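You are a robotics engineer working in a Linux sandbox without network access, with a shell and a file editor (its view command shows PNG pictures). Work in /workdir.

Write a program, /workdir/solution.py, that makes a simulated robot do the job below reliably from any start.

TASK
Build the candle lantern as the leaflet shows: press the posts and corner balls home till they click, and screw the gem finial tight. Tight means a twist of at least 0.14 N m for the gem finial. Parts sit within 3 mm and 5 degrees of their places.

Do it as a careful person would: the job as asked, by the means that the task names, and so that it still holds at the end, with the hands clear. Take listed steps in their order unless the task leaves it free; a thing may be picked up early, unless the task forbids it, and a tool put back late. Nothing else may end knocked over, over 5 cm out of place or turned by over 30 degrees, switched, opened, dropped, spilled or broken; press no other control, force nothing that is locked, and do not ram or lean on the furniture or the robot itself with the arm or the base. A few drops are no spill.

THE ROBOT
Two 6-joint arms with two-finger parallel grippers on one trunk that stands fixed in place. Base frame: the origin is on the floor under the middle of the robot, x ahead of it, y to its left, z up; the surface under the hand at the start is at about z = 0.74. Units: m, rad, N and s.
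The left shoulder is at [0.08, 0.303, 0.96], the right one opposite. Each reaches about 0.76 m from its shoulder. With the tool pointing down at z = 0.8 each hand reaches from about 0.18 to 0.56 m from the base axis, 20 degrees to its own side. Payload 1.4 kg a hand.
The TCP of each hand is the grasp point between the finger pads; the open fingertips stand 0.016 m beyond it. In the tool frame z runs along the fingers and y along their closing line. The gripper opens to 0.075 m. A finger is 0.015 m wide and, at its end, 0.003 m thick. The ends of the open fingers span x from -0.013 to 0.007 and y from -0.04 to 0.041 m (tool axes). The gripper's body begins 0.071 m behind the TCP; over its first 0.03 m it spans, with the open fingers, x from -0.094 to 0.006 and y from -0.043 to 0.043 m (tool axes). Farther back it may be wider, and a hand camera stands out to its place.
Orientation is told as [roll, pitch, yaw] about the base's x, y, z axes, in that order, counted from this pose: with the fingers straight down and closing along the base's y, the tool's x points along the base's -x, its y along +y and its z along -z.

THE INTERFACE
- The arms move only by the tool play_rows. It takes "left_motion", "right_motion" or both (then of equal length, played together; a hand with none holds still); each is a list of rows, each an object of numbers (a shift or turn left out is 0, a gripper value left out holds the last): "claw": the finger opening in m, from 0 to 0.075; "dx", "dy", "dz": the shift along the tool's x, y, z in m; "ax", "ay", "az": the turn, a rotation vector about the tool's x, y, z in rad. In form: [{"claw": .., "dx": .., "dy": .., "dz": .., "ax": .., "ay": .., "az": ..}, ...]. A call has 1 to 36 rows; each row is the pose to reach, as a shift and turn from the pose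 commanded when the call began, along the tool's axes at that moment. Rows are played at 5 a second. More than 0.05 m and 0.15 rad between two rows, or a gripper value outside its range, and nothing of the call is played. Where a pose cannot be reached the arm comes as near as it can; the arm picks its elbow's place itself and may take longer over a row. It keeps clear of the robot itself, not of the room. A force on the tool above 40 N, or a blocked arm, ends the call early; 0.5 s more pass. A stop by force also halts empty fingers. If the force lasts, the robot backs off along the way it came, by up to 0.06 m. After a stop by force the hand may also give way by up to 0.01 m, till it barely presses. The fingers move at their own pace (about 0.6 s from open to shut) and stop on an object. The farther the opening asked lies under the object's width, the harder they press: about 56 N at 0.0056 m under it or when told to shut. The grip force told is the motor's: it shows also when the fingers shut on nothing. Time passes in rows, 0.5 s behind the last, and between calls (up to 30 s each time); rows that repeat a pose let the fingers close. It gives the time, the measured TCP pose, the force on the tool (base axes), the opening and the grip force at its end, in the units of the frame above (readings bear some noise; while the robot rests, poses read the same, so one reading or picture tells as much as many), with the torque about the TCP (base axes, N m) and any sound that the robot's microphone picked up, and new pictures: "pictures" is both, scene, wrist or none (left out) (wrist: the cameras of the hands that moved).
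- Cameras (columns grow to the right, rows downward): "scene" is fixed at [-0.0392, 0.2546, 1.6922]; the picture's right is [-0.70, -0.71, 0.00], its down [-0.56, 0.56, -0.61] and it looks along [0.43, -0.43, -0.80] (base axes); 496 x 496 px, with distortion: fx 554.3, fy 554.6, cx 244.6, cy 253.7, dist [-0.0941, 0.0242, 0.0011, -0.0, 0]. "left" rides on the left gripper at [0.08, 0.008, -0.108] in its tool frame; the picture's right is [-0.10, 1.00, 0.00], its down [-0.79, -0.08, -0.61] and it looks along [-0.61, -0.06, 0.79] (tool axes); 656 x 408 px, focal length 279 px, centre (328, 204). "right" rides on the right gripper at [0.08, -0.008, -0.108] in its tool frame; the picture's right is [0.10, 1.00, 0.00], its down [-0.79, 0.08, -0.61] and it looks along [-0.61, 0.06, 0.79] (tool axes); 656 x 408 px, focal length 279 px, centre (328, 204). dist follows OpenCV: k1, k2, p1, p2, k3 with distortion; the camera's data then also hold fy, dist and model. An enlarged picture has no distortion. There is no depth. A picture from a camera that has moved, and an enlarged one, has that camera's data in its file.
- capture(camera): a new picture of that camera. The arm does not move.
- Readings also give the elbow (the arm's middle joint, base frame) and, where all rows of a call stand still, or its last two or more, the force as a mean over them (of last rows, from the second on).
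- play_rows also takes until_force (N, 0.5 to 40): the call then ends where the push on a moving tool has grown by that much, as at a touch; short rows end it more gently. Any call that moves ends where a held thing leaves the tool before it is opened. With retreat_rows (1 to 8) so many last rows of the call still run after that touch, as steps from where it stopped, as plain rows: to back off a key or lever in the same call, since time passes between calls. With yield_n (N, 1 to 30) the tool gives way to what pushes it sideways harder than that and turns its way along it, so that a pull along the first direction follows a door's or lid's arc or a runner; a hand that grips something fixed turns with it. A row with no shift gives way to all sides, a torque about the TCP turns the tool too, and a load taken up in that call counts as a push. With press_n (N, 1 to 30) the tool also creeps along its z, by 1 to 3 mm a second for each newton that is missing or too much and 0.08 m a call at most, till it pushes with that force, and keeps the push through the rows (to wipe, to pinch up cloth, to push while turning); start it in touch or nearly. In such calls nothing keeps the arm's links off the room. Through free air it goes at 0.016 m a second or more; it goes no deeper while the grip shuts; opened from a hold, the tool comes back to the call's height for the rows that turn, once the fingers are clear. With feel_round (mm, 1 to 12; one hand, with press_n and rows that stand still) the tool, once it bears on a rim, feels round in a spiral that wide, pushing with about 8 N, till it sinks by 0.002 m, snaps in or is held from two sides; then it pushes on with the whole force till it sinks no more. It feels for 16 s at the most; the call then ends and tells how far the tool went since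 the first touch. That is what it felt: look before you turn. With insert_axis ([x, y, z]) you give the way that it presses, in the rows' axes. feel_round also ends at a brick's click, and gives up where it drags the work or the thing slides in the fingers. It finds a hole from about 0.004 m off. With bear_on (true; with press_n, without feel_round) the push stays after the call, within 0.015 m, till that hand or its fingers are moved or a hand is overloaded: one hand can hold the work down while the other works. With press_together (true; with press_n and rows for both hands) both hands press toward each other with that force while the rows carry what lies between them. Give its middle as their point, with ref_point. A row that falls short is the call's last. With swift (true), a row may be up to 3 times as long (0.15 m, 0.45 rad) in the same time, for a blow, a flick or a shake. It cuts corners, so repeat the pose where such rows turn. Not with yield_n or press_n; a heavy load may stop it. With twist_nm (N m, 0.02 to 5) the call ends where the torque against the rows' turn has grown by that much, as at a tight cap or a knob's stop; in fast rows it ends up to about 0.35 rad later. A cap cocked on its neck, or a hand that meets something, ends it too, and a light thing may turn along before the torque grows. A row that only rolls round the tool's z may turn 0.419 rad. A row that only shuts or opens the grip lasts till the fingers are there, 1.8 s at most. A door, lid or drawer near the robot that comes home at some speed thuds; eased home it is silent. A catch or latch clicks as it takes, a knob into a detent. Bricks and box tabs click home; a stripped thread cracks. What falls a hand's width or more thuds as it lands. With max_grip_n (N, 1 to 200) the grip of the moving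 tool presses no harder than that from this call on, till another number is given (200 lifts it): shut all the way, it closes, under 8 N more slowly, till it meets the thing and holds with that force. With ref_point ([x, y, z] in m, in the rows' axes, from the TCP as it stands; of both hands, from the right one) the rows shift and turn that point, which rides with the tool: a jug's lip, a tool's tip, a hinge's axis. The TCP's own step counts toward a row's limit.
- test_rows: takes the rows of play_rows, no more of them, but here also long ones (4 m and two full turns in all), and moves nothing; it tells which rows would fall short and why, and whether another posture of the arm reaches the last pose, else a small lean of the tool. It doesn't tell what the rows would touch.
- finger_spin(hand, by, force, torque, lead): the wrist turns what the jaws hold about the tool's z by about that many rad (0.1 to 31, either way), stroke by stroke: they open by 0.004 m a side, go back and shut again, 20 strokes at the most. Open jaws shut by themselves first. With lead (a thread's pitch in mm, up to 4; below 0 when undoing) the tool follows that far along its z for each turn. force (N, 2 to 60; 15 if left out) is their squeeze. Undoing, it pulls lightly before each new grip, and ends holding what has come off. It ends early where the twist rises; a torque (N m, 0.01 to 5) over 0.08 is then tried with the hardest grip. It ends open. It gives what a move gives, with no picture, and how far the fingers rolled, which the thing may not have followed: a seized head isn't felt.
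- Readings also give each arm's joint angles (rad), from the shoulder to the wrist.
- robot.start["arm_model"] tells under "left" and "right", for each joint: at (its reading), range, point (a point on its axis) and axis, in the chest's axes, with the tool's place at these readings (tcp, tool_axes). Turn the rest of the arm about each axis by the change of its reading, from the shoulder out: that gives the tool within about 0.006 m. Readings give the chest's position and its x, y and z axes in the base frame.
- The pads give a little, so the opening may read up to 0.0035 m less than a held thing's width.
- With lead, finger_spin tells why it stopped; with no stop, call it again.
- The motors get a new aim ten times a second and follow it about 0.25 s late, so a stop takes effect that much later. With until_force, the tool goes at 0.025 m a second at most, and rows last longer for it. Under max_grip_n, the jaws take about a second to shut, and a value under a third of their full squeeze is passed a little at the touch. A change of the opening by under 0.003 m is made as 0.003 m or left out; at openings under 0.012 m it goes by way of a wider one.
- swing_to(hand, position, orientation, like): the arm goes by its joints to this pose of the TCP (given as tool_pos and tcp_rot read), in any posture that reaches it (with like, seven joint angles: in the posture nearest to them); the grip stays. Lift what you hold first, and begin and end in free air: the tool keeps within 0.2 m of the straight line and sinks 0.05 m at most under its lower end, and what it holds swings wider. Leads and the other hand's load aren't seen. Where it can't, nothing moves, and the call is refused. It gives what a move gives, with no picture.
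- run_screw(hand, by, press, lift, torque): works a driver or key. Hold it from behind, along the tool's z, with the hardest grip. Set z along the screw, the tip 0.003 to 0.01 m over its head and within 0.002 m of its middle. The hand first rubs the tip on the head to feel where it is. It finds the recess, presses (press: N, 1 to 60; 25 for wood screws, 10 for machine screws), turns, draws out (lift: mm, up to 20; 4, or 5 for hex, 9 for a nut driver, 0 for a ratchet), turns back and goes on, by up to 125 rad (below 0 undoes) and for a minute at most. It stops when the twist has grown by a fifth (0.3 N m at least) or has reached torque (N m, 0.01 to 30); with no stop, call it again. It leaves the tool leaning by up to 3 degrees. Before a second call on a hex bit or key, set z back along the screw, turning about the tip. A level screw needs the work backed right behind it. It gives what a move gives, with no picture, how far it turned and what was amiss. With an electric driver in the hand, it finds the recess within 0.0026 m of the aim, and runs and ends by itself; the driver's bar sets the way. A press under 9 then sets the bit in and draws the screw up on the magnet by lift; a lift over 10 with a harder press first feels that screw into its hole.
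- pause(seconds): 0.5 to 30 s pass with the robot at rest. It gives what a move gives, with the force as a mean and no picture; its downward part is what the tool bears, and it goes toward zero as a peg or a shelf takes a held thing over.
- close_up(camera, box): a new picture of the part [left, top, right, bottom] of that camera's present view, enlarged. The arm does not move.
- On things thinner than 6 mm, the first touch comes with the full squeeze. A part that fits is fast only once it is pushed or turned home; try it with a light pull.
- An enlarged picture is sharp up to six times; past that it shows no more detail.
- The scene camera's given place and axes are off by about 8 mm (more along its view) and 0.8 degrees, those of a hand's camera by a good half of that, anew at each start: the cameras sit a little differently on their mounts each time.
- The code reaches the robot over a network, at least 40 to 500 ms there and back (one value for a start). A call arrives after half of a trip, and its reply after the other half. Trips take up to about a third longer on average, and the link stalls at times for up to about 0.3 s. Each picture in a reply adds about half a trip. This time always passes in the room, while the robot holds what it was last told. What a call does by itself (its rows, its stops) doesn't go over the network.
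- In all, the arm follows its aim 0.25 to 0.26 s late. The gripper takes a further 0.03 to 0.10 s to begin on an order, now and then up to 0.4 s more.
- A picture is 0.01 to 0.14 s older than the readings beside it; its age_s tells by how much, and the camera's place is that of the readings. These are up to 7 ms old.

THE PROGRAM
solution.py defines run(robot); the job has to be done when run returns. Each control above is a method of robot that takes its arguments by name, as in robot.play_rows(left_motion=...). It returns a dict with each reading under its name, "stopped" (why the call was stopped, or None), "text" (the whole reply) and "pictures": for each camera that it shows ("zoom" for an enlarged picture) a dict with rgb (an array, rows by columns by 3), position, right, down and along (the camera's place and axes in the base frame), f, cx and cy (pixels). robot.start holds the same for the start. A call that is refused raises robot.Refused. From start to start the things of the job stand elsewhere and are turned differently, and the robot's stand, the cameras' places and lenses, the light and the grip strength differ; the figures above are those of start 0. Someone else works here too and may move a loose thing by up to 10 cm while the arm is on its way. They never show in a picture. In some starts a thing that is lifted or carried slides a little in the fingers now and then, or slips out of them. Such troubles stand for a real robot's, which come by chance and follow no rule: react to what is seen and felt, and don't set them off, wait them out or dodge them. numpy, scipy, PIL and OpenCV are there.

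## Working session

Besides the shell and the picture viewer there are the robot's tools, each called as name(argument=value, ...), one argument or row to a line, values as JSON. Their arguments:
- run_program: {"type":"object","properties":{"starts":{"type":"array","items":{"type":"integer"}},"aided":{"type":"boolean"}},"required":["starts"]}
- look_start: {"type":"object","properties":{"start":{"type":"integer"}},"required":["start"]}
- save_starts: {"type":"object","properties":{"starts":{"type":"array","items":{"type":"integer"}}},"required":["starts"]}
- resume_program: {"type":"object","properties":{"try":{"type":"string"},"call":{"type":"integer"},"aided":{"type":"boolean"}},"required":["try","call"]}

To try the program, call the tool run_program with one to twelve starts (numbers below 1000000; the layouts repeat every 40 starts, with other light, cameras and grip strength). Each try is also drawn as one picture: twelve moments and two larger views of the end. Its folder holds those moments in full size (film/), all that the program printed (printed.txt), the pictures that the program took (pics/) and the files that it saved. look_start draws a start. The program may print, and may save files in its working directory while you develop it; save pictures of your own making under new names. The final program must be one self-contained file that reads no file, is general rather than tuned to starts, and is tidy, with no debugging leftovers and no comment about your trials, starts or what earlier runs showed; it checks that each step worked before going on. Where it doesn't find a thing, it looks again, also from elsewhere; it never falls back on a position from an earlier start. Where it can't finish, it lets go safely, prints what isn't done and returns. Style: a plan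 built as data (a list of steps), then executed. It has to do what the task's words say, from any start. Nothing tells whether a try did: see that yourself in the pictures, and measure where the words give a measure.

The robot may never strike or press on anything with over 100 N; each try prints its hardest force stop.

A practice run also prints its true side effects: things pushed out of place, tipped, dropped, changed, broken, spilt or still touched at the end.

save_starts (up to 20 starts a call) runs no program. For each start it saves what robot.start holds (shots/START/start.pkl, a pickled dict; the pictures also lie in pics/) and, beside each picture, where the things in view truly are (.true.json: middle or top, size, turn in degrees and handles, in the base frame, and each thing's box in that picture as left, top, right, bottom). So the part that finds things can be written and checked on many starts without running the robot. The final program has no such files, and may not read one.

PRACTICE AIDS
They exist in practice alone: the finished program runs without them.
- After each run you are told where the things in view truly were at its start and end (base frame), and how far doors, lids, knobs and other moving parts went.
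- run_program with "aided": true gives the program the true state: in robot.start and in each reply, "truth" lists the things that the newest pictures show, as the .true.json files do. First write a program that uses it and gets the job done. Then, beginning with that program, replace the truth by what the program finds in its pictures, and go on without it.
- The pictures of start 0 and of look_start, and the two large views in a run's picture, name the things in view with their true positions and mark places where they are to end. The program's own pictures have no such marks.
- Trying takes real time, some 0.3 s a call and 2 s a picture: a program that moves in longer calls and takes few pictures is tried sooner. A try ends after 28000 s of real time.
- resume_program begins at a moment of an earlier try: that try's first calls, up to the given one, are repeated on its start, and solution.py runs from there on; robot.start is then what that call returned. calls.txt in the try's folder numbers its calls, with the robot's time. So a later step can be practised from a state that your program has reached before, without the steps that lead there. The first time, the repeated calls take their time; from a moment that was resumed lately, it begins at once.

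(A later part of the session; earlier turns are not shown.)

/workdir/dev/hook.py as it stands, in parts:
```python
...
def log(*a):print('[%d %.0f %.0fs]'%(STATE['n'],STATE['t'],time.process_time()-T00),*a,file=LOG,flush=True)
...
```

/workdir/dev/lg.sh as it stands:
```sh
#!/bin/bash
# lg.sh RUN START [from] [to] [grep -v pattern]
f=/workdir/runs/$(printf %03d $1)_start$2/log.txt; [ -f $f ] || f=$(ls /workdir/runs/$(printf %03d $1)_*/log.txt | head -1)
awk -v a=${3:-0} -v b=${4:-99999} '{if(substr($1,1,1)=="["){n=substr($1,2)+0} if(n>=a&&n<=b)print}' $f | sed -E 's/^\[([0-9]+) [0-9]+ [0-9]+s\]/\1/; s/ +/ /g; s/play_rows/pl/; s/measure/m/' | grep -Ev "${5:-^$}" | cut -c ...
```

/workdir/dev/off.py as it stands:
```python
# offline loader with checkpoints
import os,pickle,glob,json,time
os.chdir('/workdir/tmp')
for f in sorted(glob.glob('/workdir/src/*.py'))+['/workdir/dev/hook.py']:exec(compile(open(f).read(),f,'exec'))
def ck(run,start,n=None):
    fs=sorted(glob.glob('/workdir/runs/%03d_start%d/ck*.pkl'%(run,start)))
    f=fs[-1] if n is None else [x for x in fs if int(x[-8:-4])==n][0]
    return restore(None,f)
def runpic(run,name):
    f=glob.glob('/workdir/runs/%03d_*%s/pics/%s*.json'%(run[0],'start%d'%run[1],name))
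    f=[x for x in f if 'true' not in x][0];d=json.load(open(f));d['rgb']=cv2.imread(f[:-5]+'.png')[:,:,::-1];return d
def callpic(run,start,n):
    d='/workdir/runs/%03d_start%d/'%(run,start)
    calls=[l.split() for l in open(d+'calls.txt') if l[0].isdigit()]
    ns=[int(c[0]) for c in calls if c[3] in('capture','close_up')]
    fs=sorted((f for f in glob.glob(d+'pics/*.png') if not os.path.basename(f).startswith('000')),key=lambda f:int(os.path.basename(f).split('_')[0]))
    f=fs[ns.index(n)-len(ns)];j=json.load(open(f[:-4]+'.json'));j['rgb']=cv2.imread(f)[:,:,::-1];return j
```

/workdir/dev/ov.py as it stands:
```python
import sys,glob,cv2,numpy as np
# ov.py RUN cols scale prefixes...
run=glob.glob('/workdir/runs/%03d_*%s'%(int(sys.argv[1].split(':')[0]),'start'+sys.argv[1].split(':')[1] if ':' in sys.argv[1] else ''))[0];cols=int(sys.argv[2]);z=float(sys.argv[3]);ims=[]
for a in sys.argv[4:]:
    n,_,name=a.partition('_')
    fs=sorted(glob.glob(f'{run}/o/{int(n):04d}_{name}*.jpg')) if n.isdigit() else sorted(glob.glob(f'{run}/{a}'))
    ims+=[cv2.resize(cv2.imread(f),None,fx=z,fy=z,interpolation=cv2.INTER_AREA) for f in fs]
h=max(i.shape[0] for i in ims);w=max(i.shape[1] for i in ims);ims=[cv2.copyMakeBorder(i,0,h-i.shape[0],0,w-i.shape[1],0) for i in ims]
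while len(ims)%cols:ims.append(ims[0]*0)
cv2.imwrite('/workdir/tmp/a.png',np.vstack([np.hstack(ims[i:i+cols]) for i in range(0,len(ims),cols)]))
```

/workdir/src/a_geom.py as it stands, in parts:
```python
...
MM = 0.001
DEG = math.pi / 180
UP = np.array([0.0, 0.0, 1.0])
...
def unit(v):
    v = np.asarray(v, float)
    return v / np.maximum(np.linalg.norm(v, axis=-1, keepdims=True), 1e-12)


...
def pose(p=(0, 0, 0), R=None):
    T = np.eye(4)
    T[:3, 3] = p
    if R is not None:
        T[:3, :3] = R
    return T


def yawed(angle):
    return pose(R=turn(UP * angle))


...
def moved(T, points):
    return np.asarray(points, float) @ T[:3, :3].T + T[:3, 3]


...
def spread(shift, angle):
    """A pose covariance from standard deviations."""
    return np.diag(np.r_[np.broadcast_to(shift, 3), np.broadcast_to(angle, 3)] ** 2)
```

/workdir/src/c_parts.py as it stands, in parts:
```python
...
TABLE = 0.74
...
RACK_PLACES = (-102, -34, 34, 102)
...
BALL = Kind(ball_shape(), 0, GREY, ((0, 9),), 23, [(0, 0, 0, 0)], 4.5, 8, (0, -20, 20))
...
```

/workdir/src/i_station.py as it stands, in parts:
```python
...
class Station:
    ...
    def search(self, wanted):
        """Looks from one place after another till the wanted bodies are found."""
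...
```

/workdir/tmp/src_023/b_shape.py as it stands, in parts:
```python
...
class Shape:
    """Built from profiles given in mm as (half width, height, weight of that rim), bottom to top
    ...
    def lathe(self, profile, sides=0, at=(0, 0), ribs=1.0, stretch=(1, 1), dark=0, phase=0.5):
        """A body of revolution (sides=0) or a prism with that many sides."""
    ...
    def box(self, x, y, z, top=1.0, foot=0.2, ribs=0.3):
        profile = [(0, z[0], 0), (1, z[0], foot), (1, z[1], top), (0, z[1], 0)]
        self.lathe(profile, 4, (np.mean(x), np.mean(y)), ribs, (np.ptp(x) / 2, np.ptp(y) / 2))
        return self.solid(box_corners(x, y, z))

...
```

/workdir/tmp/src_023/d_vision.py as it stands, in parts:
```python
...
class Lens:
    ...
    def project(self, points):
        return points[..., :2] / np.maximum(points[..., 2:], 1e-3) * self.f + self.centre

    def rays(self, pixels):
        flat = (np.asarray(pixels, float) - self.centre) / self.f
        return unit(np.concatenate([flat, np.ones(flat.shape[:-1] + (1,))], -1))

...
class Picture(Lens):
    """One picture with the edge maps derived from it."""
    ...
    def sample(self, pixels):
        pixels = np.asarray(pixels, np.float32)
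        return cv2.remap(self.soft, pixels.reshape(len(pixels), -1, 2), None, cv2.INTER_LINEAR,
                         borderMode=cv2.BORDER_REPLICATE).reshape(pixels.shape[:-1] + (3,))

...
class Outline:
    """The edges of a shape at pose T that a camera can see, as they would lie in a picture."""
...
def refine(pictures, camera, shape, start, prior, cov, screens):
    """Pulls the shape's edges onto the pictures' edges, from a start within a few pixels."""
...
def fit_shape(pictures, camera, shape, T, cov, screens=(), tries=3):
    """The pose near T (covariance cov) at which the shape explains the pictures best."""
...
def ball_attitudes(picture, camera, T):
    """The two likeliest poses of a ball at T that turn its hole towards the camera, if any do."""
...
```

```bash
cd /workdir; W=135 dev/lg.sh 24 4 155 186 'None sup|m . (left|right)' | head -36; tail -22 runs/024_start4/log.txt | cut -c1-120; grep -h "FETCH" runs/024_start4/log.txt
```

```text
155 m r cup True sup 0.89 seen 0.50 surp 0 moved [-0.6 0.4 -0.3 0. 0.1 0. ] z4.3
156 m r candle True sup 0.78 seen 0.70 surp 0 moved [-0.2 0.4 -0.3 0.5 0.2 -0. ] z4.3
156 SEATED True [-0.2 0.35 -0.29 0.47 0.18 0. ]
156 CHECKPOINT far left post
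157 FETCH post 1 right cost 0.9 tilt 0 [-1. 0. 86.]
158 pl r 13 [229.37 -3.09 -47.63 -2. 1.2 -72.21] F[ 0. -0. 1.] T[-0.02 0.03 -0.06] w31.4 
159 m r rack True sup 0.44 seen 0.49 surp 10 moved [-2.6 8.3 1.4 0.5 -0.2 0.5] z1.5
160 m r post 1 False sup 0.23 seen 0.67 surp -1 moved [ 0. 0. -0. 0. -0. 0.] z4.4
162 pl r 1 [ 4.58 4.74 3.66 -0.03 0.21 -1.32] F[ 0. -0. 0.] T[-0.02 0.01 -0.04] w31.4 
162 TROUBLE far left post : the post 1 is not where it should be
163 test_rows left hand would fall short: row 7 (row 7: the arm would meet the other arm; short by 0.089 m and 0.14 rad; no clear postu
165 pl r 16 [-20.71 -53.87 -79.44 -3.4 -3.44 -99.23] F[-0. -0. -1.] T[-0.01 -0.06 -0.04] w14.5 
166 m r rack True sup 0.46 seen 0.63 surp 5 moved [ 0.7 3.9 -1. 0.3 0.1 0.2] z1.0
167 m r post 1 False sup 0.37 seen 0.75 surp -1 moved [ 0. -0. 0. 0. 0. 0.] z4.5
168 examine post 1 sup 0.86 seen 0.02 col 0.87 [0.5 0.01 0.75] tilt 90/90
169 examine post 1 sup 0.33 seen 0.71 col 0.77 [0.42 0.18 0.74] tilt 109/90
170 examine post 1 sup 0.18 seen 0.51 col 0.83 [0.5 0.18 0.74] tilt 115/90
171 examine post 1 sup 0.23 seen 0.47 col 0.60 [0.32 0.03 0.76] tilt 83/90
172 test_rows left hand would fall short: row 6 (row 6: the arm would meet the other arm; short by 0.008 m and 0.035 rad; no clear post
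174 pl r 19 [ 57.96 109.46 -8.05 -9.21 10.3 115.61] F[1. 2. 1.] T[-0.07 -0.03 0.06] w14.5 
175 m r plinth True sup 0.59 seen 0.38 surp 2 moved [ 0.6 -2.4 0.4 -0.1 -0.1 -0.1] z1.0
175 m r rack True sup 0.37 seen 0.54 surp 3 moved [ 0.5 -0.6 1. 0. -0.3 -0.1] z1.0
175 m r tray True sup 0.84 seen 0.43 surp 17 moved [ -1.8 -10.2 2. -0.3 0. 0.4] z1.0
176 m r post 1 False sup 0.14 seen 0.81 surp -1 moved [-0. -0. 0. -0. 0. 0.] z4.5
177 examine post 1 sup 0.00 seen 0.00 col 1.00 [0.38 0.02 0.73] tilt 102/90
178 examine post 1 sup 0.60 seen 0.68 col 0.80 [ 0.41 -0.05 0.77] tilt 91/90
179 FETCH post 2 right cost 0.9 tilt 0 [-0. -1. 86.]
180 pl r 17 [-127.08 159.07 56.87 11.97 -8.38 -104.05] F[-2. -2. 0.] T[-0.04 0.01 -0.04] w31.4 
181 m r rack True sup 0.42 seen 0.54 surp 9 moved [ 3.2 1.2 1.8 -0.1 -0.6 0. ] z1.7
182 m r post 2 True sup 0.81 seen 0.78 surp 21 moved [-25.8 -0.2 -0.1 0.1 0.6 0.1] z4.2
184 pl r 1 [-6.62 -2.36 1.07 0.71 0.24 -1.12] F[-4. -6. -1.] T[0.04 0. 0.01] w31.4 
184 TROUBLE far left post : the post 2 lies otherwise than it seemed
185 FETCH post 4 right cost 2.7 tilt 12 [-2.64 0. 85.62]
186 pl r 15 [ 14.54 -93.3 3.97 11.16 -8.63 89.64] F[-4. -3. -1.] T[0.03 0.02 0.04] w31.4 
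[340 397 115s] TROUBLE near right post : no hand can take the post 1
[340 397 115s]     plinth room [ 380.6 -236.7  752.6] yaw 4 tilt 0
[340 397 115s]     rack room [367.4  52.9 756.4] yaw 1 tilt 0
[340 397 115s]     tray room [ 455.6 -458.2  756.1] yaw 3 tilt 0
[340 397 115s]     frame room [ 502.4 -403.5  757.4] yaw 4 tilt 0
[340 397 115s]     roof room [ 541.8 -543.1  769.7] yaw 3 tilt 0
[340 397 115s]     cup plinth [ 380.  -236.4  771.7] yaw -11 tilt 0
[340 397 115s]     candle cup [ 379.9 -236.5  797. ] yaw -41 tilt 1
[340 397 115s]     finial room [ 464.2 -519.7  757.5] yaw 3 tilt 1
[340 397 115s]     ball 1 room [ 415.4 -479.7  755.2] yaw -0 tilt 16
[340 397 115s]     ball 2 room [ 364.9 -548.   755.5] yaw -0 tilt 17
[340 397 115s]     ball 3 room [ 473.4 -581.8  755.4] yaw 1 tilt 7
[340 397 115s]     ball 4 room [ 272.5 -559.5  749.3] yaw -1 tilt 144
[340 397 115s]     post 1 room [412.5 -51.8 763.8] yaw 16 tilt 91
[340 397 115s]     post 2 plinth [ 433.5 -283.3  808.4] yaw -177 tilt 0
[340 397 115s]     post 3 plinth [ 327.5 -189.8  808.5] yaw 4 tilt 0
[340 397 115s]     post 4 plinth [ 427.1 -183.8  808.5] yaw -87 tilt 0
[340 397 115s]     mirror rack [326.2  93.3 797.3] yaw 91 tilt 0
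[340 397 115s]     pane 1 rack [258.2  92.4 797. ] yaw 91 tilt 0
[340 397 115s]     pane 2 rack [394.2  94.1 797.6] yaw 91 tilt 0
[340 397 115s]     pane 3 rack [462.2  95.  797.9] yaw 91 tilt 0
[341 411 115s] play_rows r 23 [ 349.26  160.57 -104.04    3.07    4.02  145.38]  F[-1.  3. -1.] T[-0.02 -0.05  0.06] w25
[59 89 48s] FETCH plinth right cost 2.3 tilt 0 [-0.26  0.97 37.  ]
[86 116 52s] FETCH cup right cost 2.3 tilt 0 [-0.71  0.71 23.  ]
[121 146 57s] FETCH candle right cost 1.6 tilt 14 [-0.87  0.5  40.  ]
[157 180 63s] FETCH post 1 right cost 0.9 tilt 0 [-1.  0. 86.]
[179 204 78s] FETCH post 2 right cost 0.9 tilt 0 [-0. -1. 86.]
[185 219 80s] FETCH post 4 right cost 2.7 tilt 12 [-2.64  0.   85.62]
[232 270 88s] FETCH post 2 right cost 0.9 tilt 1 [-0. -1. 86.]
[294 339 99s] FETCH post 3 right cost 1.3 tilt 0 [-0. -1. 86.]
```

```bash
cd /workdir; cat > tmp/b1.py <<'E'
exec(open('/workdir/dev/off.py').read())
class B:kind=BALL;shape=BALL.shape
ims=[]
for run,s,n in((24,0,915),(24,2,1399),(24,7,813),(24,2,1406)):
    pic=Picture(callpic(run,s,n));C=np.eye(4)
    ray=pic.rays([pic.width/2,pic.height/2]);best=None
    for d in(.135,.15,.165,.18):
        T=pose(ray*d,Rotation.align_vectors([-ray],[UP])[0].as_matrix())
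        f=fit_shape([pic],C,BALL.shape,T,spread(5*MM,DEG))
        if best is None or f.support>best.support:best=f
    print(n,'blank',best.support,best.evidence,best.T[:3,3],'floor',pic.floor)
    im=pic.rgb[:,:,::-1].astype(np.uint8).copy()
    for T in ball_attitudes(pic,C,best.T):
        h=fit_shape([pic],C,BALL.shape,T,spread(.5*MM,4*DEG),(),1);print('   holed',h.support,h.evidence,h.score,math.acos(h.T[:3,2]@ray)/DEG)
        if len(ims)%1==0:
            for u in Outline(pic,C,BALL.shape,h.T,(),1200).pixels:cv2.circle(im,tuple(np.int32(u*16)),7,(0,0,255),-1,cv2.LINE_AA,4)
        break
    u=np.int32(pic.project(best.T[:3,3]));ims.append(cv2.resize(cv2.getRectSubPix(im,(240,240),tuple(map(float,u))),None,fx=1.6,fy=1.6))
cv2.imwrite('/workdir/tmp/a.png',np.hstack(ims))
E
python tmp/b1.py
```

```text
915 blank 0.7369492992881505 16.176446649576693 [-0.   -0.03  0.16] floor 1.5
   holed 0.5711024900787781 23.418116109495028 0.5617447873761031 23.01459710284786
1399 blank 0.6666516323001087 16.48072287001043 [-0.   -0.03  0.16] floor 1.5
   holed 0.5089199081797444 12.783096997841668 0.48502892897608285 7.847112594625055
813 blank 0.6794149710119939 15.872477161979608 [ 0.   -0.03  0.17] floor 1.5
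   holed 0.45758524682185225 5.373781242927417 0.43574461366561096 1.7549892064055106
1406 blank 0.7441182879760294 20.151102926591545 [-0.01 -0.04  0.16] floor 1.5
   holed 0.6259265679899955 31.90129595478085 0.61656063612616 31.191789016920296
```

View /workdir/tmp/a.png

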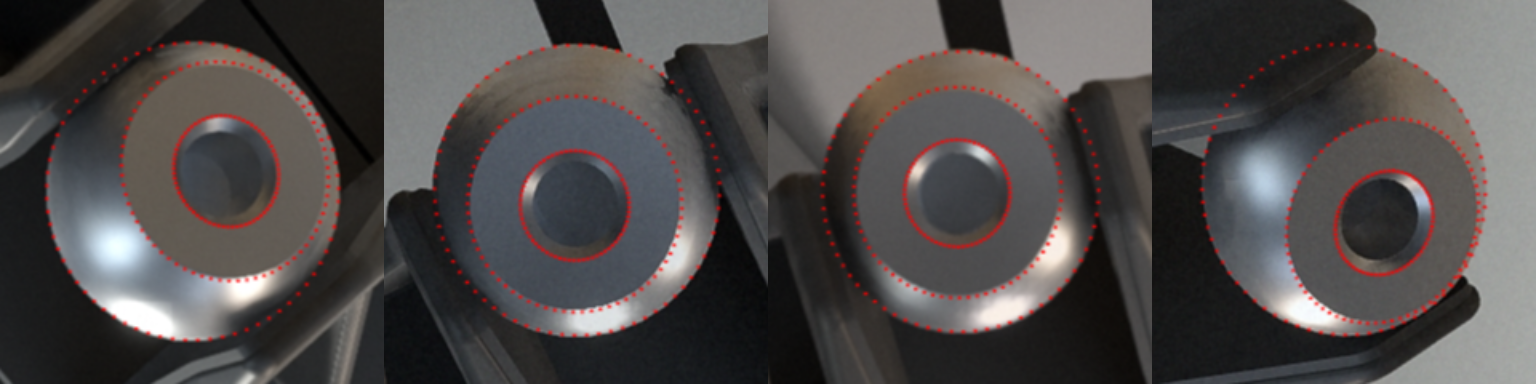

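```bash
cd /workdir; cat > tmp/b2.py <<'E'
exec(open('/workdir/dev/off.py').read())
import re
items=[]
for d in sorted(glob.glob('/workdir/runs/02[34]_start*')):
    run,s=int(d.split('/')[-1][:3]),int(d.split('start')[-1]);last=-9;k=0
    for l in open(d+'/log.txt'):
        m=re.match(r'\[(\d+) .*(measure . ball . True sup|examine ball . sup) ([\d.]+)',l)
        if m and float(m[3])>0.5:
            k+=1
            if 'examine' in l or k%3==0 or 'measure l' in l:items.append((run,s,int(m[1])))
print(len(items));out=[]
for run,s,n in items:
    pic=Picture(callpic(run,s,n));C=np.eye(4)
    ray=pic.rays([pic.width/2,pic.height/2]);best=None
    for d in(.135,.155,.18,.21,.25,.3,.35):
        T=pose(ray*d,Rotation.align_vectors([-ray],[UP])[0].as_matrix())
        f=fit_shape([pic],C,BALL.shape,T,spread(np.array([3,3,10])*MM,DEG),(),1)
        if best is None or f.support>best.support:best=f
    if best.support<0.5:continue
    u=pic.project(best.T[:3,3]);r=pic.f*.0115/best.T[2,3]
    crop=cv2.resize(cv2.getRectSubPix(pic.rgb.astype(np.uint8),(int(2.3*r),)*2,tuple(map(float,u))),(64,64),interpolation=cv2.INTER_AREA)[:,:,::-1]
    out.append((run,s,n,best.T,crop))
pickle.dump(out,open('/workdir/tmp/balls.pkl','wb'));print(len(out))
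E
time python tmp/b2.py; cat > tmp/b3.py <<'E'
exec(open('/workdir/dev/off.py').read())
data=pickle.load(open('/workdir/tmp/balls.pkl','rb'));res=[];C=np.eye(4)
for run,s,n,T,crop in data:
    pic=Picture(callpic(run,s,n));b=fit_shape([pic],C,BALL.shape,T,spread(.5*MM,DEG),(),1);Lb=b.evidence/(b.score-.4)
    o=(0,1,0,0)
    for there in ball_attitudes(pic,C,T):
        h=fit_shape([pic],C,BALL.shape,there,spread(.5*MM,4*DEG),(),1);Lh=h.evidence/(h.score-.4)
        hs=(h.support*Lh-b.support*Lb)/max(Lh-Lb,20)
        a=np.linspace(0,2*np.pi,24,endpoint=False)
        pts=np.array([np.c_[r*np.cos(a),r*np.sin(a),-8+0*a] for r in(5.2,6.2,7.2)])*MM
        v=pic.sample(pic.project(moved(h.T,pts))).mean(2)
        if hs>o[0]:o=(hs,v.std()/v.mean(),math.acos(h.T[:3,2]@unit(T[:3,3]))/DEG,v.mean())
    res.append((o,run,s,n,crop))
pickle.dump(res,open('/workdir/tmp/balls2.pkl','wb'))
res.sort(key=lambda r:-r[0][0]);ims=[]
for o,run,s,n,crop in res:
    if o[0]>0.05:
        im=cv2.copyMakeBorder(crop,0,12,0,6,0);cv2.putText(im,'%d %d %d'%(o[0]*100,o[1]*100,o[2]),(0,74),0,.36,(255,255,255));ims.append(im)
print(len(ims),len(res))
while len(ims)%18:ims.append(ims[0]*0)
cv2.imwrite('/workdir/tmp/a.png',np.vstack([np.hstack(ims[i:i+18]) for i in range(0,len(ims),18)]))
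E
time python tmp/b3.py
```

```text
175
125
60 125
real	1m4.953s
user	2m0.147s
sys	0m2.308s

real	0m31.269s
user	0m47.419s
sys	0m2.030s
```

View /workdir/tmp/a.png

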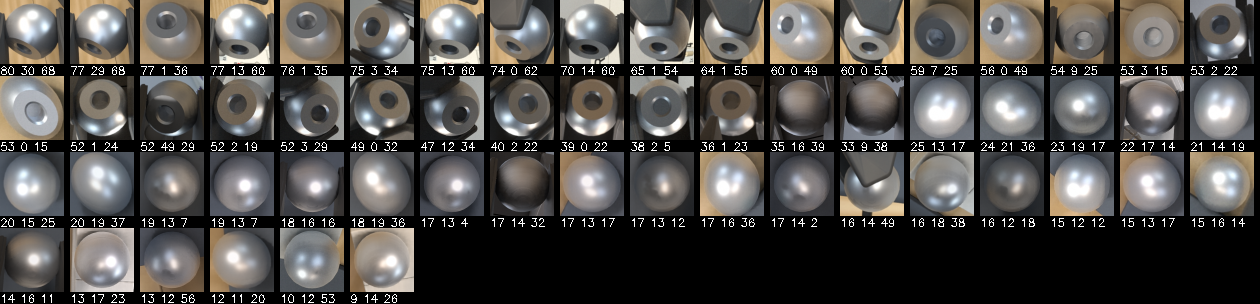

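```bash
cd /workdir; cat > dev/st.py <<'E'
import sys,glob,re,collections
# st.py RUN: per step calls / DOWN count
for d in sorted(glob.glob('/workdir/runs/%03d_start*'%int(sys.argv[1])),key=lambda d:int(d.split('start')[-1])):
    out=[];last=None;al=0;n0=0;dn=0
    for l in open(d+'/log.txt'):
        m=re.match(r'\[(\d+) ',l)
        if not m:continue
        n=int(m[1])
        if 'CHECKPOINT' in l:
            if last:out.append('%s %d/%d'%(last,n-n0,dn))
            w=l.split('CHECKPOINT ')[1].split();last=next((k for k in('plinth','cup','candle','post','mirror','pane','frame','ball','roof','stud','tight') if k in w[:1]+w[1:][::-1][:0]),None) or next((k for k in('post','pane','frame','ball','stud','tight') if k in w),'end');last=last[:3];n0=n;dn=0
        dn+=' DOWN ' in l
    print(d.split('start')[-1],' '.join(out),'| %s %d/%d'%(last,n-n0,dn))
E
python dev/st.py 24; python dev/st.py 23 | sed -n '1p;3p'; ls runs/024_start4/o | grep rack | head; python dev/ov.py 24:4 2 1 159 166_rack; cp tmp/a.png tmp/b.png;  python dev/ov.py 24:6 2 1 510 516; python - <<'E'
import cv2,numpy as np
cv2.imwrite('/workdir/tmp/a.png',np.vstack([cv2.imread('/workdir/tmp/b.png'),cv2.imread('/workdir/tmp/a.png')]))
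E
```

```text
0 pli 92/1 cup 68/1 can 37/2 pos 34/2 pos 55/3 pos 85/6 pos 31/1 mir 48/2 pan 41/2 pan 41/2 pan 215/12 fra 38/1 bal 89/2 bal 86/3 | bal 747/0
2 pli 81/1 cup 38/1 can 37/2 pos 263/15 pos 35/2 pos 33/2 pos 144/8 mir 86/4 pan 39/2 pan 438/20 pan 132/8 fra 50/1 bal 166/1 bal 55/1 | bal 889/0
4 pli 81/1 cup 35/1 can 36/2 pos 75/3 pos 62/3 pos 47/3 | pos 1/0
5 pli 61/1 cup 66/1 can 90/4 pos 41/1 pos 92/6 pos 58/3 pos 83/4 mir 133/5 pan 38/2 pan 53/2 pan 42/2 fra 48/1 bal 74/3 bal 48/2 bal 40/1 bal 37/1 roo 30/1 stu 30/1 tig 224/0 | end 1/0
6 pli 81/1 cup 26/1 can 42/2 pos 37/2 pos 106/6 pos 32/2 pos 49/3 mir 36/2 pan 41/2 pan 52/2 | pan 322/8
7 pli 76/1 cup 80/2 can 28/2 pos 78/5 pos 87/6 pos 86/5 pos 36/1 mir 61/2 pan 41/2 pan 40/2 pan 94/2 fra 36/1 bal 48/2 bal 82/1 bal 54/1 | bal 90/0
1 pli 34/0 cup 74/1 can 32/2 pos 46/3 pos 32/2 pos 33/1 pos 54/3 mir 50/2 pan 41/2 pan 68/2 | pan 541/32
3 pli 67/0 cup 30/1 can 28/2 pos 34/2 pos 32/2 pos 35/2 pos 68/4 mir 42/2 pan 51/2 pan 48/2 pan 87/4 fra 37/1 bal 44/2 bal 39/1 bal 191/11 bal 37/1 roo 31/1 | stu 13/0
0009_rack.jpg
0031_rack.jpg
0035_rack.jpg
0048_rack.jpg
0056_rack.jpg
0159_rack.jpg
0166_rack.jpg
0175_rack.jpg
0181_rack.jpg
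0187_rack.jpg
```

View /workdir/tmp/a.png

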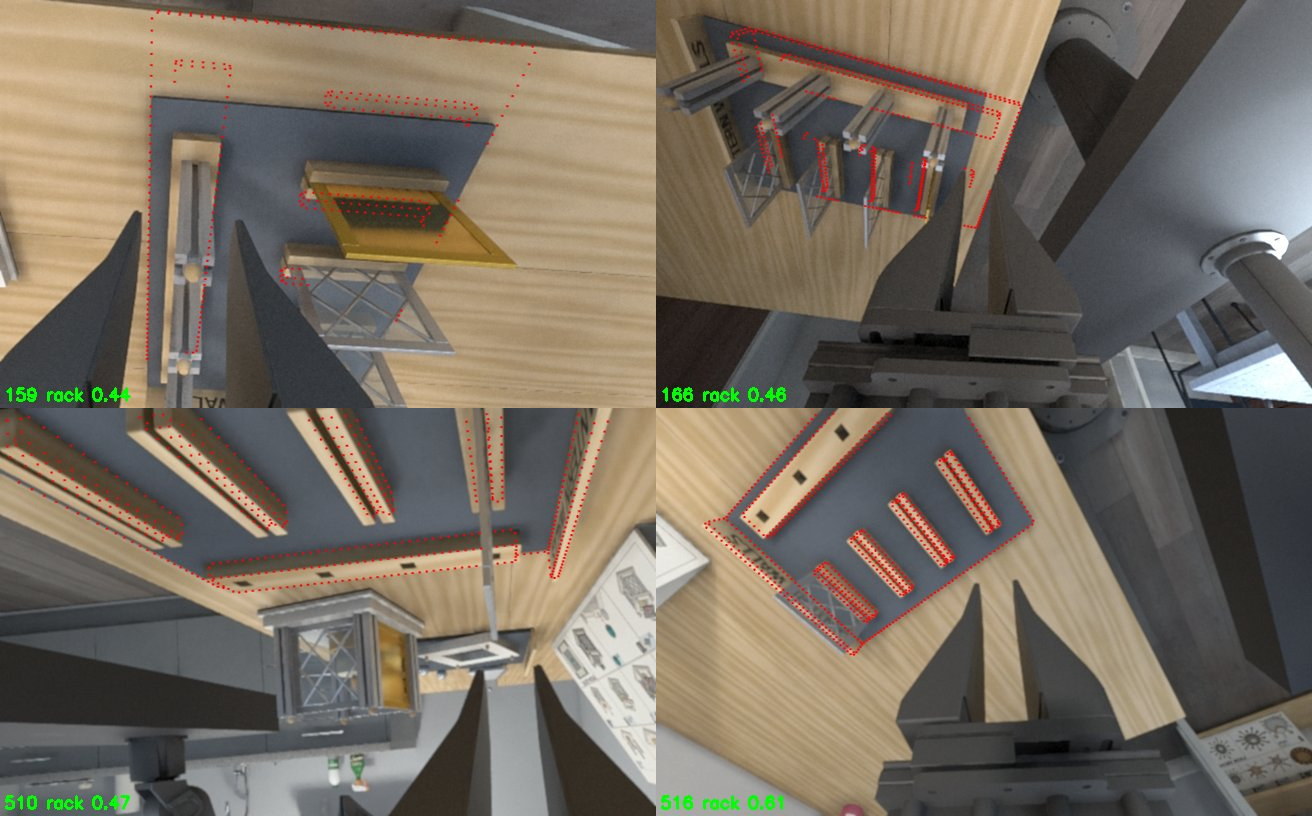

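```bash
cd /workdir; W=120 dev/lg.sh 24 2 170 290 'None sup|m . (left|right)' | grep -E "ALIGN|DOWN|FETCH|PUSH|IN " | awk '/ALIGN/{a=$0;next} {if(a)print a; a=""; print}' | head -40;  W=120 dev/lg.sh 24 2 196 216 'None sup|m . (left|right)'; python dev/ov.py 24:2 2 1 $(ls runs/024_start2/o | awk -F_ '$1>=203&&$1<=212{print $1+0}' | tail -4)
```

```text
194 ALIGN [-0.07 -0.34 6.77 -0.02 0.05 -0.19]
196 DOWN [ 2.53 -2.38 11.64 -0.57 -0.41 -0.33]
205 ALIGN [ 0.48 0.76 10.79 0.23 -0.12 0.31]
207 DOWN [ 1.39 -1.49 11.88 -0.53 -0.93 -0.01]
222 ALIGN [-0.49 -0.12 4.99 -0.15 -0.09 -0.13]
224 DOWN [ 0.09 -0.18 9.27 -0.04 -0.08 -0.08]
239 ALIGN [0.69 0.4 6.36 0.07 0.14 0.13]
241 DOWN [ 0.94 0.28 12.17 -0.43 -0.33 -0.04]
249 ALIGN [0.28 0.77 8.43 0.04 0.14 0.1 ]
251 DOWN [ 0.97 -3.36 12.86 -0.12 -0.4 -0.01]
262 ALIGN [-0.45 0.06 9.18 -0.04 0.17 -0.09]
264 DOWN [ 2.47 -1.34 12.14 -0.33 0.03 0.07]
279 ALIGN [ 0.56 0.45 6.33 -0.02 -0.22 -0.1 ]
281 DOWN [-2.18 3.1 12.38 0.32 0.11 0.03]
196 pl l 13 [-1.06 -1.76 -9.56 0.45 -0.23 0.23] F[-1. 1. 0.] T[ 0. 0.01 -0.03] w17.2 
196 DOWN [ 2.53 -2.38 11.64 -0.57 -0.41 -0.33]
197 m l post 1 True sup 0.79 seen 0.69 surp 0 moved [ 0. -0. 0. -0. -0. -0.] z3.0
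198 m l plinth True sup 0.73 seen 0.37 surp 0 moved [ 0.5 0. -0.2 -0. -0. 0. ] z2.2
199 pl l 2 [ 1.27 2.03 -8.2 -0.45 0.23 -0.28] F[-6. 5. -1.] T[-0.02 -0.03 0. ] w17.2 
200 m l post 1 True sup 0.77 seen 0.69 surp 0 moved [ 0. -0. 0. -0. -0. -0.] z3.0
201 m l plinth True sup 0.74 seen 0.37 surp 0 moved [ 0.2 0.1 -0.1 -0. -0. 0. ] z2.3
201 ALIGN [-0.77 0.63 6.08 0.02 0.13 -0.21]
202 pl l 1 [-0.46 -1.01 -3.2 0.11 -0.26 -0.19] F[ 5. -4. -1.] T[ 0.04 0.01 -0.06] w17.2 
203 pl l 1 [ 0.94 1.11 0.02 -0.26 -0.09 -0.06] F[ 2. -2. 0.] T[0.08 0.03 0.08] w17.2 
204 m l post 1 True sup 0.80 seen 0.69 surp 0 moved [-0. 0. 0. 0. 0. 0.] z3.0
205 m l plinth True sup 0.74 seen 0.36 surp 1 moved [-0.3 -1. 0.3 -0.1 -0. -0.1] z2.3
205 ALIGN [ 0.48 0.76 10.79 0.23 -0.12 0.31]
206 pl l 4 [ 0.49 -0.67 19.6 0.19 0.04 0.43] F[ 5. -4. 4.] T[0.08 0.02 0. ] w17.2 
207 pl l 13 [ 0.39 -0.79 -10.08 0.64 -0.62 0.03] F[-2. 1. -1.] T[0.01 0. 0.02] w17.2 
207 DOWN [ 1.39 -1.49 11.88 -0.53 -0.93 -0.01]
208 m l post 1 True sup 0.78 seen 0.69 surp 0 moved [-0. 0. -0. -0. 0. 0.] z3.0
209 m l plinth True sup 0.73 seen 0.36 surp 1 moved [-0.5 -0.6 -0. -0.1 0. -0.1] z2.2
210 pl l 2 [ 0.6 0.68 -7.79 -0.65 0.64 0.04] F[-3. 2. -1.] T[-0.01 -0.02 0.01] w17.2 
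211 m l post 1 True sup 0.80 seen 0.70 surp 0 moved [ 0. -0. 0. -0. -0. -0.] z3.0
212 m l plinth True sup 0.73 seen 0.37 surp 0 moved [-0.2 -0.2 0. -0.1 -0. -0.1] z2.3
212 ALIGN [-0.49 1.73 9.39 0.06 -0.45 0.14]
213 pl l 1 [-0.31 -2.06 0.04 0.01 0.36 0.23] F[-4. 3. -0.] T[ 0.01 -0.02 -0.01] w17.2 
214 pl l 1 [ 0.46 0.94 2.94 -0.4 0.3 -0.13] F[-1. 1. -0.] T[0.05 0.01 0.01] w17.2 
215 pl l 1 [ 0.24 0.87 -0.01 -0.3 0.07 -0.02] F[-4. 5. -1.] T[-0.09 -0.03 -0.02] w17.2 
216 pl l 1 [-0.58 0.38 0.02 0.49 -0.22 -0.14] F[ 4. -4. 0.] T[0.04 0.03 0.01] w17.2 
```

View /workdir/tmp/a.png

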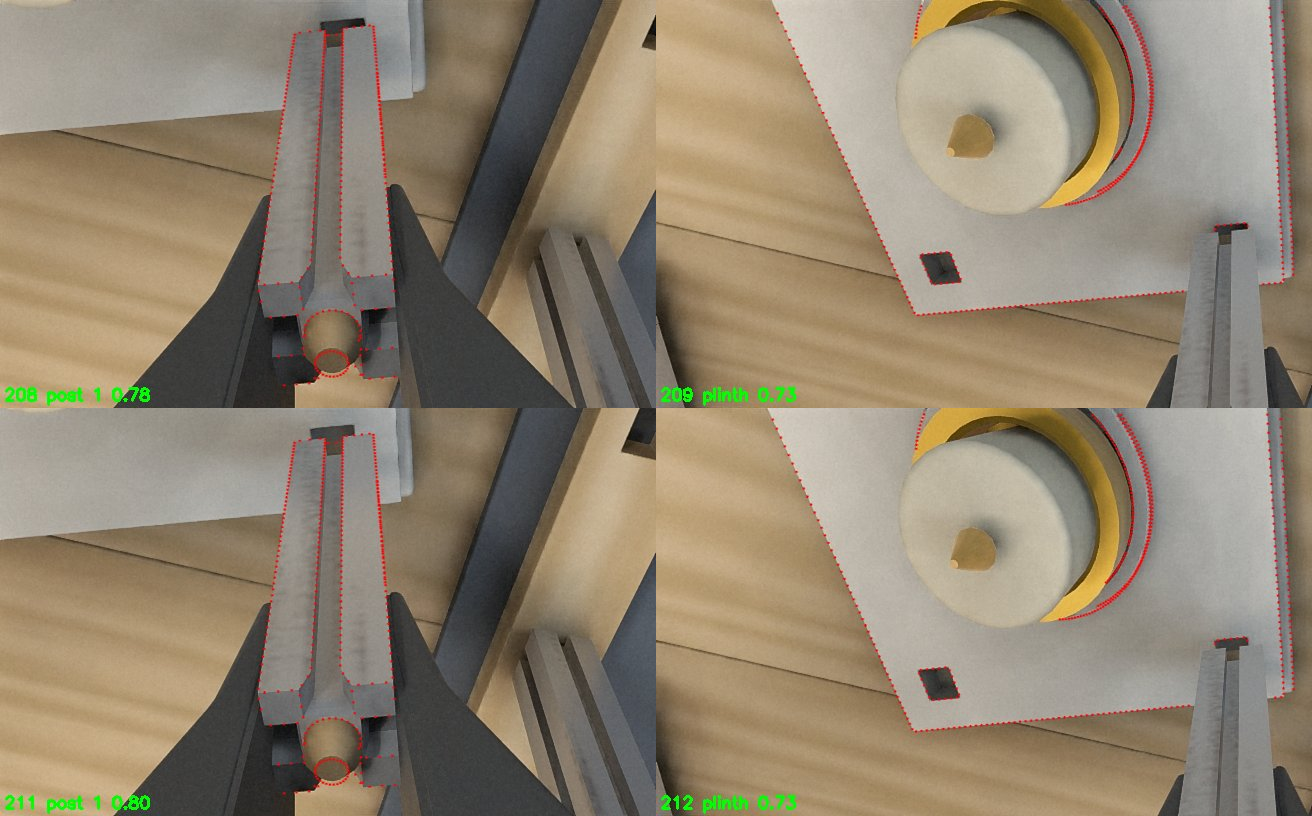

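```bash
cd /workdir; W=150 dev/lg.sh 24 7 983 992 'None sup' | grep -v TEXT | head; W=130 dev/lg.sh 24 2 1428 1700 | grep -E "TROUBLE|FETCH|CHECK|examine.*sup 0.[5-9]" | head -24; tail -24 runs/024_start2/log.txt | grep -E "ball|tray" | cut -c1-100; python - <<'E'
import re,glob,collections
W=collections.defaultdict(list)
for f in glob.glob('/workdir/runs/02[34]_start*/log.txt'):
    k=None
    for l in open(f):
        m=re.search(r'FETCH (\w+)',l)
        if m:k=m[1]
        m=re.search(r'play_rows . 2 \[0\. 0\. 0\. 0\. 0\. 0\.\].* w([\d.]+)',l)
        if m and k:W[k].append(float(m[1]));k=None
for k,v in W.items():print(k,sorted(v)[:3],sorted(v)[-3:],len(v))
E
W=130 dev/lg.sh 24 5 1060 1300 | grep -E "TURNED|SEATED|pl r 2 \[0. 0. 0. 0. 0. 0.\].*w2" | tail -22
```

```text
983 pl r 24 [ 179.21 168.92 -485.92 94.96 17.19 120.41] F[-1. 1. -0.] T[0.08 0.14 0. ] w36.0 {'stopped': 'stopped in row 7 (right hand): the force on 
983 TROUBLE near right ball : the right arm did not arrive (stopped in row 7 (right hand): the force on the tool passed its limit at 45 N (the reading
984 m l ball 2 False sup 0.13 seen 0.53 surp -1 moved [ 0. -0. 0. 0. -0. 0.] z4.5
985 m l ball 2 False sup 0.18 seen 0.74 surp -1 moved [ 0. 0. 0. -0. -0. 0.] z4.5
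985 PLACE costs [4.54 4.71 4.71]
987 pl r 23 [ 216.15 115.57 -467.11 91.62 7.65 109.4 ] F[-2. 2. -4.] T[ 0.05 -0.08 0.01] w36.0 {'stops so far': '5, the hardest at 47 N'}
988 TROUBLE near right ball : row 1 steps farther than a row can; nothing moved
989 m l ball 2 False sup 0.16 seen 0.86 surp -1 moved [ 0. -0. 0. 0. -0. 0.] z4.5
990 m l ball 2 False sup 0.17 seen 0.86 surp -1 moved [ 0. 0. 0. -0. -0. -0.] z4.5
990 PLACE costs [4.54 4.71 4.71]
1428 TROUBLE far left ball : the ball 1 is not where it should be
1440 examine ball 1 sup 0.63 seen 0.55 col 0.78 [0.18 0.69 0.73] tilt 5/0
1491 TROUBLE far left ball : cannot find the ball 1
1498 examine ball 1 sup 0.63 seen 0.71 col 0.80 [ 0.4 -0.55 0.75] tilt 166/0
1500 FETCH ball 3 right cost 2.4 tilt 3 [ 0.26 0.97 11.5 ]
1546 CHECKPOINT far right ball
1547 FETCH ball 4 right cost 11.1 tilt 1 [ -1.22 0.71 -11.46]
1601 CHECKPOINT near left ball
1603 FETCH ball 1 right cost 9.9 tilt 6 [ -3.25 -0.87 -11.04]
1607 TROUBLE near left ball : the ball 1 is not where it should be
1683 TROUBLE near left ball : cannot find the ball 1
[2488 3666 621s]   measure l tray None sup 0.00 seen 0.00 surp -1 moved [ 0. -0.  0. -0.  0.  0.] z1
[2489 3666 621s]   measure l ball 1 False sup 0.14 seen 0.84 surp -1 moved [-0.  0. -0.  0.  0.  0.]
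[2489 3666 622s] TROUBLE near left ball : cannot find the ball 1
[2489 3666 622s]     tray room [ 448.2 -381.2  756.1] yaw -1 tilt 0
[2489 3666 622s]     ball 2 room [ 255.6 -359.3  749.5] yaw -2 tilt 138
[2489 3666 622s]     ball 3 frame [352.3 -16.6 883.5] yaw 33 tilt 0
[2489 3666 622s]     ball 4 frame [ 384.9 -117.4  883.7] yaw 63 tilt 0
plinth [63.0, 63.0, 63.1] [63.2, 63.4, 63.4] 10
cup [50.6, 50.7, 50.7] [50.8, 50.9, 50.9] 8
candle [36.4, 36.4, 36.5] [36.5, 36.6, 36.6] 8
post [17.0, 17.0, 17.0] [17.4, 17.5, 17.5] 31
mirror [2.0, 2.1, 2.2] [2.2, 2.2, 2.3] 7
pane [1.9, 2.0, 2.0] [2.3, 2.3, 2.3] 21
frame [26.1, 26.2, 26.3] [26.3, 26.3, 26.4] 5
ball [0.0, 0.0, 20.8] [21.7, 21.7, 21.7] 19
roof [29.1, 29.3] [29.1, 29.3] 2
finial [27.0] [27.0] 1
1183 pl r 2 [0. 0. 0. 0. 0. 0.] F[-1. 1. -0.] T[ 0.02 0.02 -0.03] w27.0 
1187 TURNED False -224.7855004390702 [ 0.23 -0.44 1.31 0.2 0.54 -46.67] roof -0.2 
1191 SEATED True [ 0.07 -0.06 0.05 0.32 0.12 0.12]
1201 pl r 2 [0. 0. 0. 0. 0. 0.] F[1. 1. 0.] T[-0.01 0.01 -0.04] w27.0 
1205 TURNED False -170.90952887032353 [ 0.46 -0.06 0.91 0.62 0.15 143.07] roof -0.0 
1209 TURNED False -44.518611873639095 [ 0.3 -0.29 0.82 0.67 0.12 98.73] roof -0.1 
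1213 SEATED True [ 0.16 -0.2 0.07 0.3 0.21 0.08]
1223 pl r 2 [0. 0. 0. 0. 0. 0.] F[-1. -1. -0.] T[ 0.03 -0.03 -0.01] w26.6 
1227 TURNED False -44.033418861042804 [ 0.04 0.33 0.84 -0.52 0.25 55.44] roof -0.0 
1231 TURNED False -43.99330603084017 [ 0.14 0.25 0.94 -0.54 0.39 11.59] roof -0.0 
1235 TURNED False -44.27163207029547 [ 0.1 0.18 0.87 -0.56 0.37 -32.74] roof 0.1 
1239 TURNED False -44.66963101823377 [ 0.26 0.05 0.82 -0.48 0.51 -77.57] roof 0.2 
1243 SEATED True [ 0.09 -0.1 -0.03 0.29 0.15 0.16]
1256 pl r 2 [0. 0. 0. 0. 0. 0.] F[-2. -1. 0.] T[ 0.1 -0.07 0.05] w27.0 
1260 TURNED False -44.4336239062773 [ -0.02 0.22 0.36 0.16 -0.56 -121.52] roof -0.3 
1264 TURNED False -44.62236958457117 [ 0.29 0.19 0.2 -0.46 -0.65 -165.59] roof -0.4 
1268 TURNED False -44.6260290426724 [ 0.32 -0.08 0. 0.69 0.39 149.79] roof -0.0 
1272 TURNED False -43.46541060156526 [ 0.22 -0.17 0.01 0.72 0.27 106.36] roof 0.0 
1276 SEATED True [ 0.2 -0.16 0.05 0.25 0.23 0.17]
1285 pl r 2 [0. 0. 0. 0. 0. 0.] F[1. 1. 3.] T[0. 0.15 0.03] w27.0 
1288 TURNED True -12.444966129384584 [-0.08 -0. 0.24 -0.44 0.12 95.29] roof -0.1 
1292 SEATED True [-0.02 0.11 0.02 -0.13 -0.16 0.14]
```

```bash
cd /workdir; cat > tmp/r1.py <<'E'
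exec(open('/workdir/dev/off.py').read())
import re
RK={0:((.296,-.044),(.5,-.035)),2:((.331,.062),(.535,.068)),5:((.235,.04),(.439,.052)),6:((.345,-.051),(.549,-.047)),7:((.317,-.038),(.521,-.043))}
P=dict(x0=-143,x1=150,y0=-30,y1=188,sx=156,sz=32,sy0=-30,sy1=188,bx=120,by=15.5,bz=20,ri=2,ro=8,ry0=76,ry1=164,rz=20,h=5.3,mz=8)
def shape(P):
    g=type('G',(),P)
    s = Shape(6).box((g.x0,g.x1), (g.y0,g.y1), (0, g.mz), ribs=0).box((g.x1,g.sx), (g.sy0,g.sy1), (0, g.sz), 0.3, 0, 0.3)
    s.box((-g.bx,g.bx), (-g.by,g.by), (g.mz, g.bz), 0.7)
    for x, side in itertools.product(RACK_PLACES, (1, -1)):
        s.box((x + g.ri * side, x + g.ro * side)[::side], (g.ry0,g.ry1), (g.mz, g.rz), 0.3, 0.1)
    for x in RACK_PLACES:s.lathe([(9,g.bz,0),(g.h,g.bz,2),(g.h,10,0)],4,(x,0),ribs=0,dark=1)
    return s
views=[];S0=shape(P)
for s,(a,b) in RK.items():
    a,b=np.array(a),np.array(b);R=pose(np.r_[(a+b)/2,TABLE])@yawed(math.atan2(*(b-a)[::-1]));after=False;k=0
    for l in open('/workdir/runs/024_start%d/log.txt'%s):
        after|='CHECKPOINT front lattice' in l
        m=re.match(r'\[(\d+) .*measure . rack True sup ([\d.]+) seen ([\d.]+)',l)
        if m and after and float(m[3])>.5 and k<4:
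            pic=Picture(callpic(24,s,int(m[1])));C=pic.read_pose
            f=fit_shape([pic],C,S0,R,spread(15*MM,2.5*DEG),(),4);k+=1
            print(s,m[1],m[2],'%.2f'%f.support)
            if f.support>.42:views.append([pic,C,f.T])
def score(P,keep=False):
    S=shape(P);t=0
    for v in views:
        f=refine([v[0]],v[1],S,v[2],v[2],spread(5*MM,2*DEG),());t+=f.support
        if keep:v[2]=f.T
    return t/len(views)
best=score(P,True);print(len(views),best)
for st in(3,1.5,.7):
    for k in P:
        for sg in(1,-1):
            ok=False
            while True:
                Q=dict(P);Q[k]+=sg*st*(.4 if k in('h','ri') else 1);v=score(Q)
                if v>best+.0005:P=Q;best=score(P,True);ok=True
                else:break
            if ok:break
    print(round(best,3),{k:round(v,1) for k,v in P.items()},flush=True)
ims=[];S=shape(P)
for pic,C,T in sorted(views,key=lambda v:-v[0].f)[:4]:
    im=pic.rgb[:,:,::-1].astype(np.uint8).copy()
    for u in Outline(pic,C,S,T,(),1500).pixels:cv2.circle(im,tuple(np.int32(u*16)),9,(0,0,255),-1,cv2.LINE_AA,4)
    ims.append(im)
cv2.imwrite('/workdir/tmp/a.png',np.vstack([np.hstack(ims[:2]),np.hstack(ims[2:])]))
E
time timeout 560 python tmp/r1.py
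```

```text
0 985 0.58 0.34
0 990 0.67 0.56
0 1001 0.66 0.59
0 1010 0.63 0.59
2 1202 0.58 0.44
2 1438 0.64 0.55
2 1453 0.66 0.48
2 1461 0.64 0.60
5 723 0.60 0.50
6 510 0.47 0.42
6 516 0.61 0.57
6 522 0.46 0.37
6 526 0.45 0.39
7 621 0.45 0.46
7 627 0.57 0.53
11 0.5374494827566821Traceback (most recent call last):
  File "/workdir/tmp/r1.py", line 36, in <module>
    Q=dict(P);Q[k]+=sg*st*(.4 if k in('h','ri') else 1);v=score(Q)
                                                          ~~~~~^^^
  File "/workdir/tmp/r1.py", line 25, in score
    S=shape(P);t=0
  File "/workdir/tmp/r1.py", line 7, in shape
    s = Shape(6).box((g.x0,g.x1), (g.y0,g.y1), (0, g.mz), ribs=0).box((g.x1,g.sx), (g.sy0,g.sy1), (0, g.sz), 0.3, 0, 0.3)
  File "/workdir/src/b_shape.py", line 82, in box
    return self.solid(box_corners(x, y, z))
           ~~~~~~~~~~^^^^^^^^^^^^^^^^^^^^^^
  File "/workdir/src/b_shape.py", line 70, in solid
    self.solids.append(hull_planes(corners))
                       ~~~~~~~~~~~^^^^^^^^^
  File "/workdir/src/b_shape.py", line 8, in hull_planes
    planes = ConvexHull(corners).equations
             ~~~~~~~~~~^^^^^^^^^
  File "scipy/spatial/_qhull.pyx", line 2492, in scipy.spatial._qhull.ConvexHull.__init__
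  File "scipy/spatial/_qhull.pyx", line 356, in scipy.spatial._qhull._Qhull.__init__
scipy.spatial._qhull.QhullError: QH6013 qhull input error: input is less than 3-dimensional since all points have the same x coordinate 0.15

While executing:  | qhull i Qt
Options selected for Qhull 2020.2.r 2020/08/31:
  run-id 1987060757  incidence  Qtriangulate  _pre-merge  _zero-centrum
  _max-width 0.22  Error-roundoff 2.6e-16  _one-merge 1.8e-15
  _near-inside 9.1e-15  Visible-distance 5.2e-16  U-max-coplanar 5.2e-16
  Width-outside 1e-15  _wide-facet 3.1e-15  _maxoutside 2.1e-15


real	0m11.241s
user	0m19.151s
sys	0m0.971s
```

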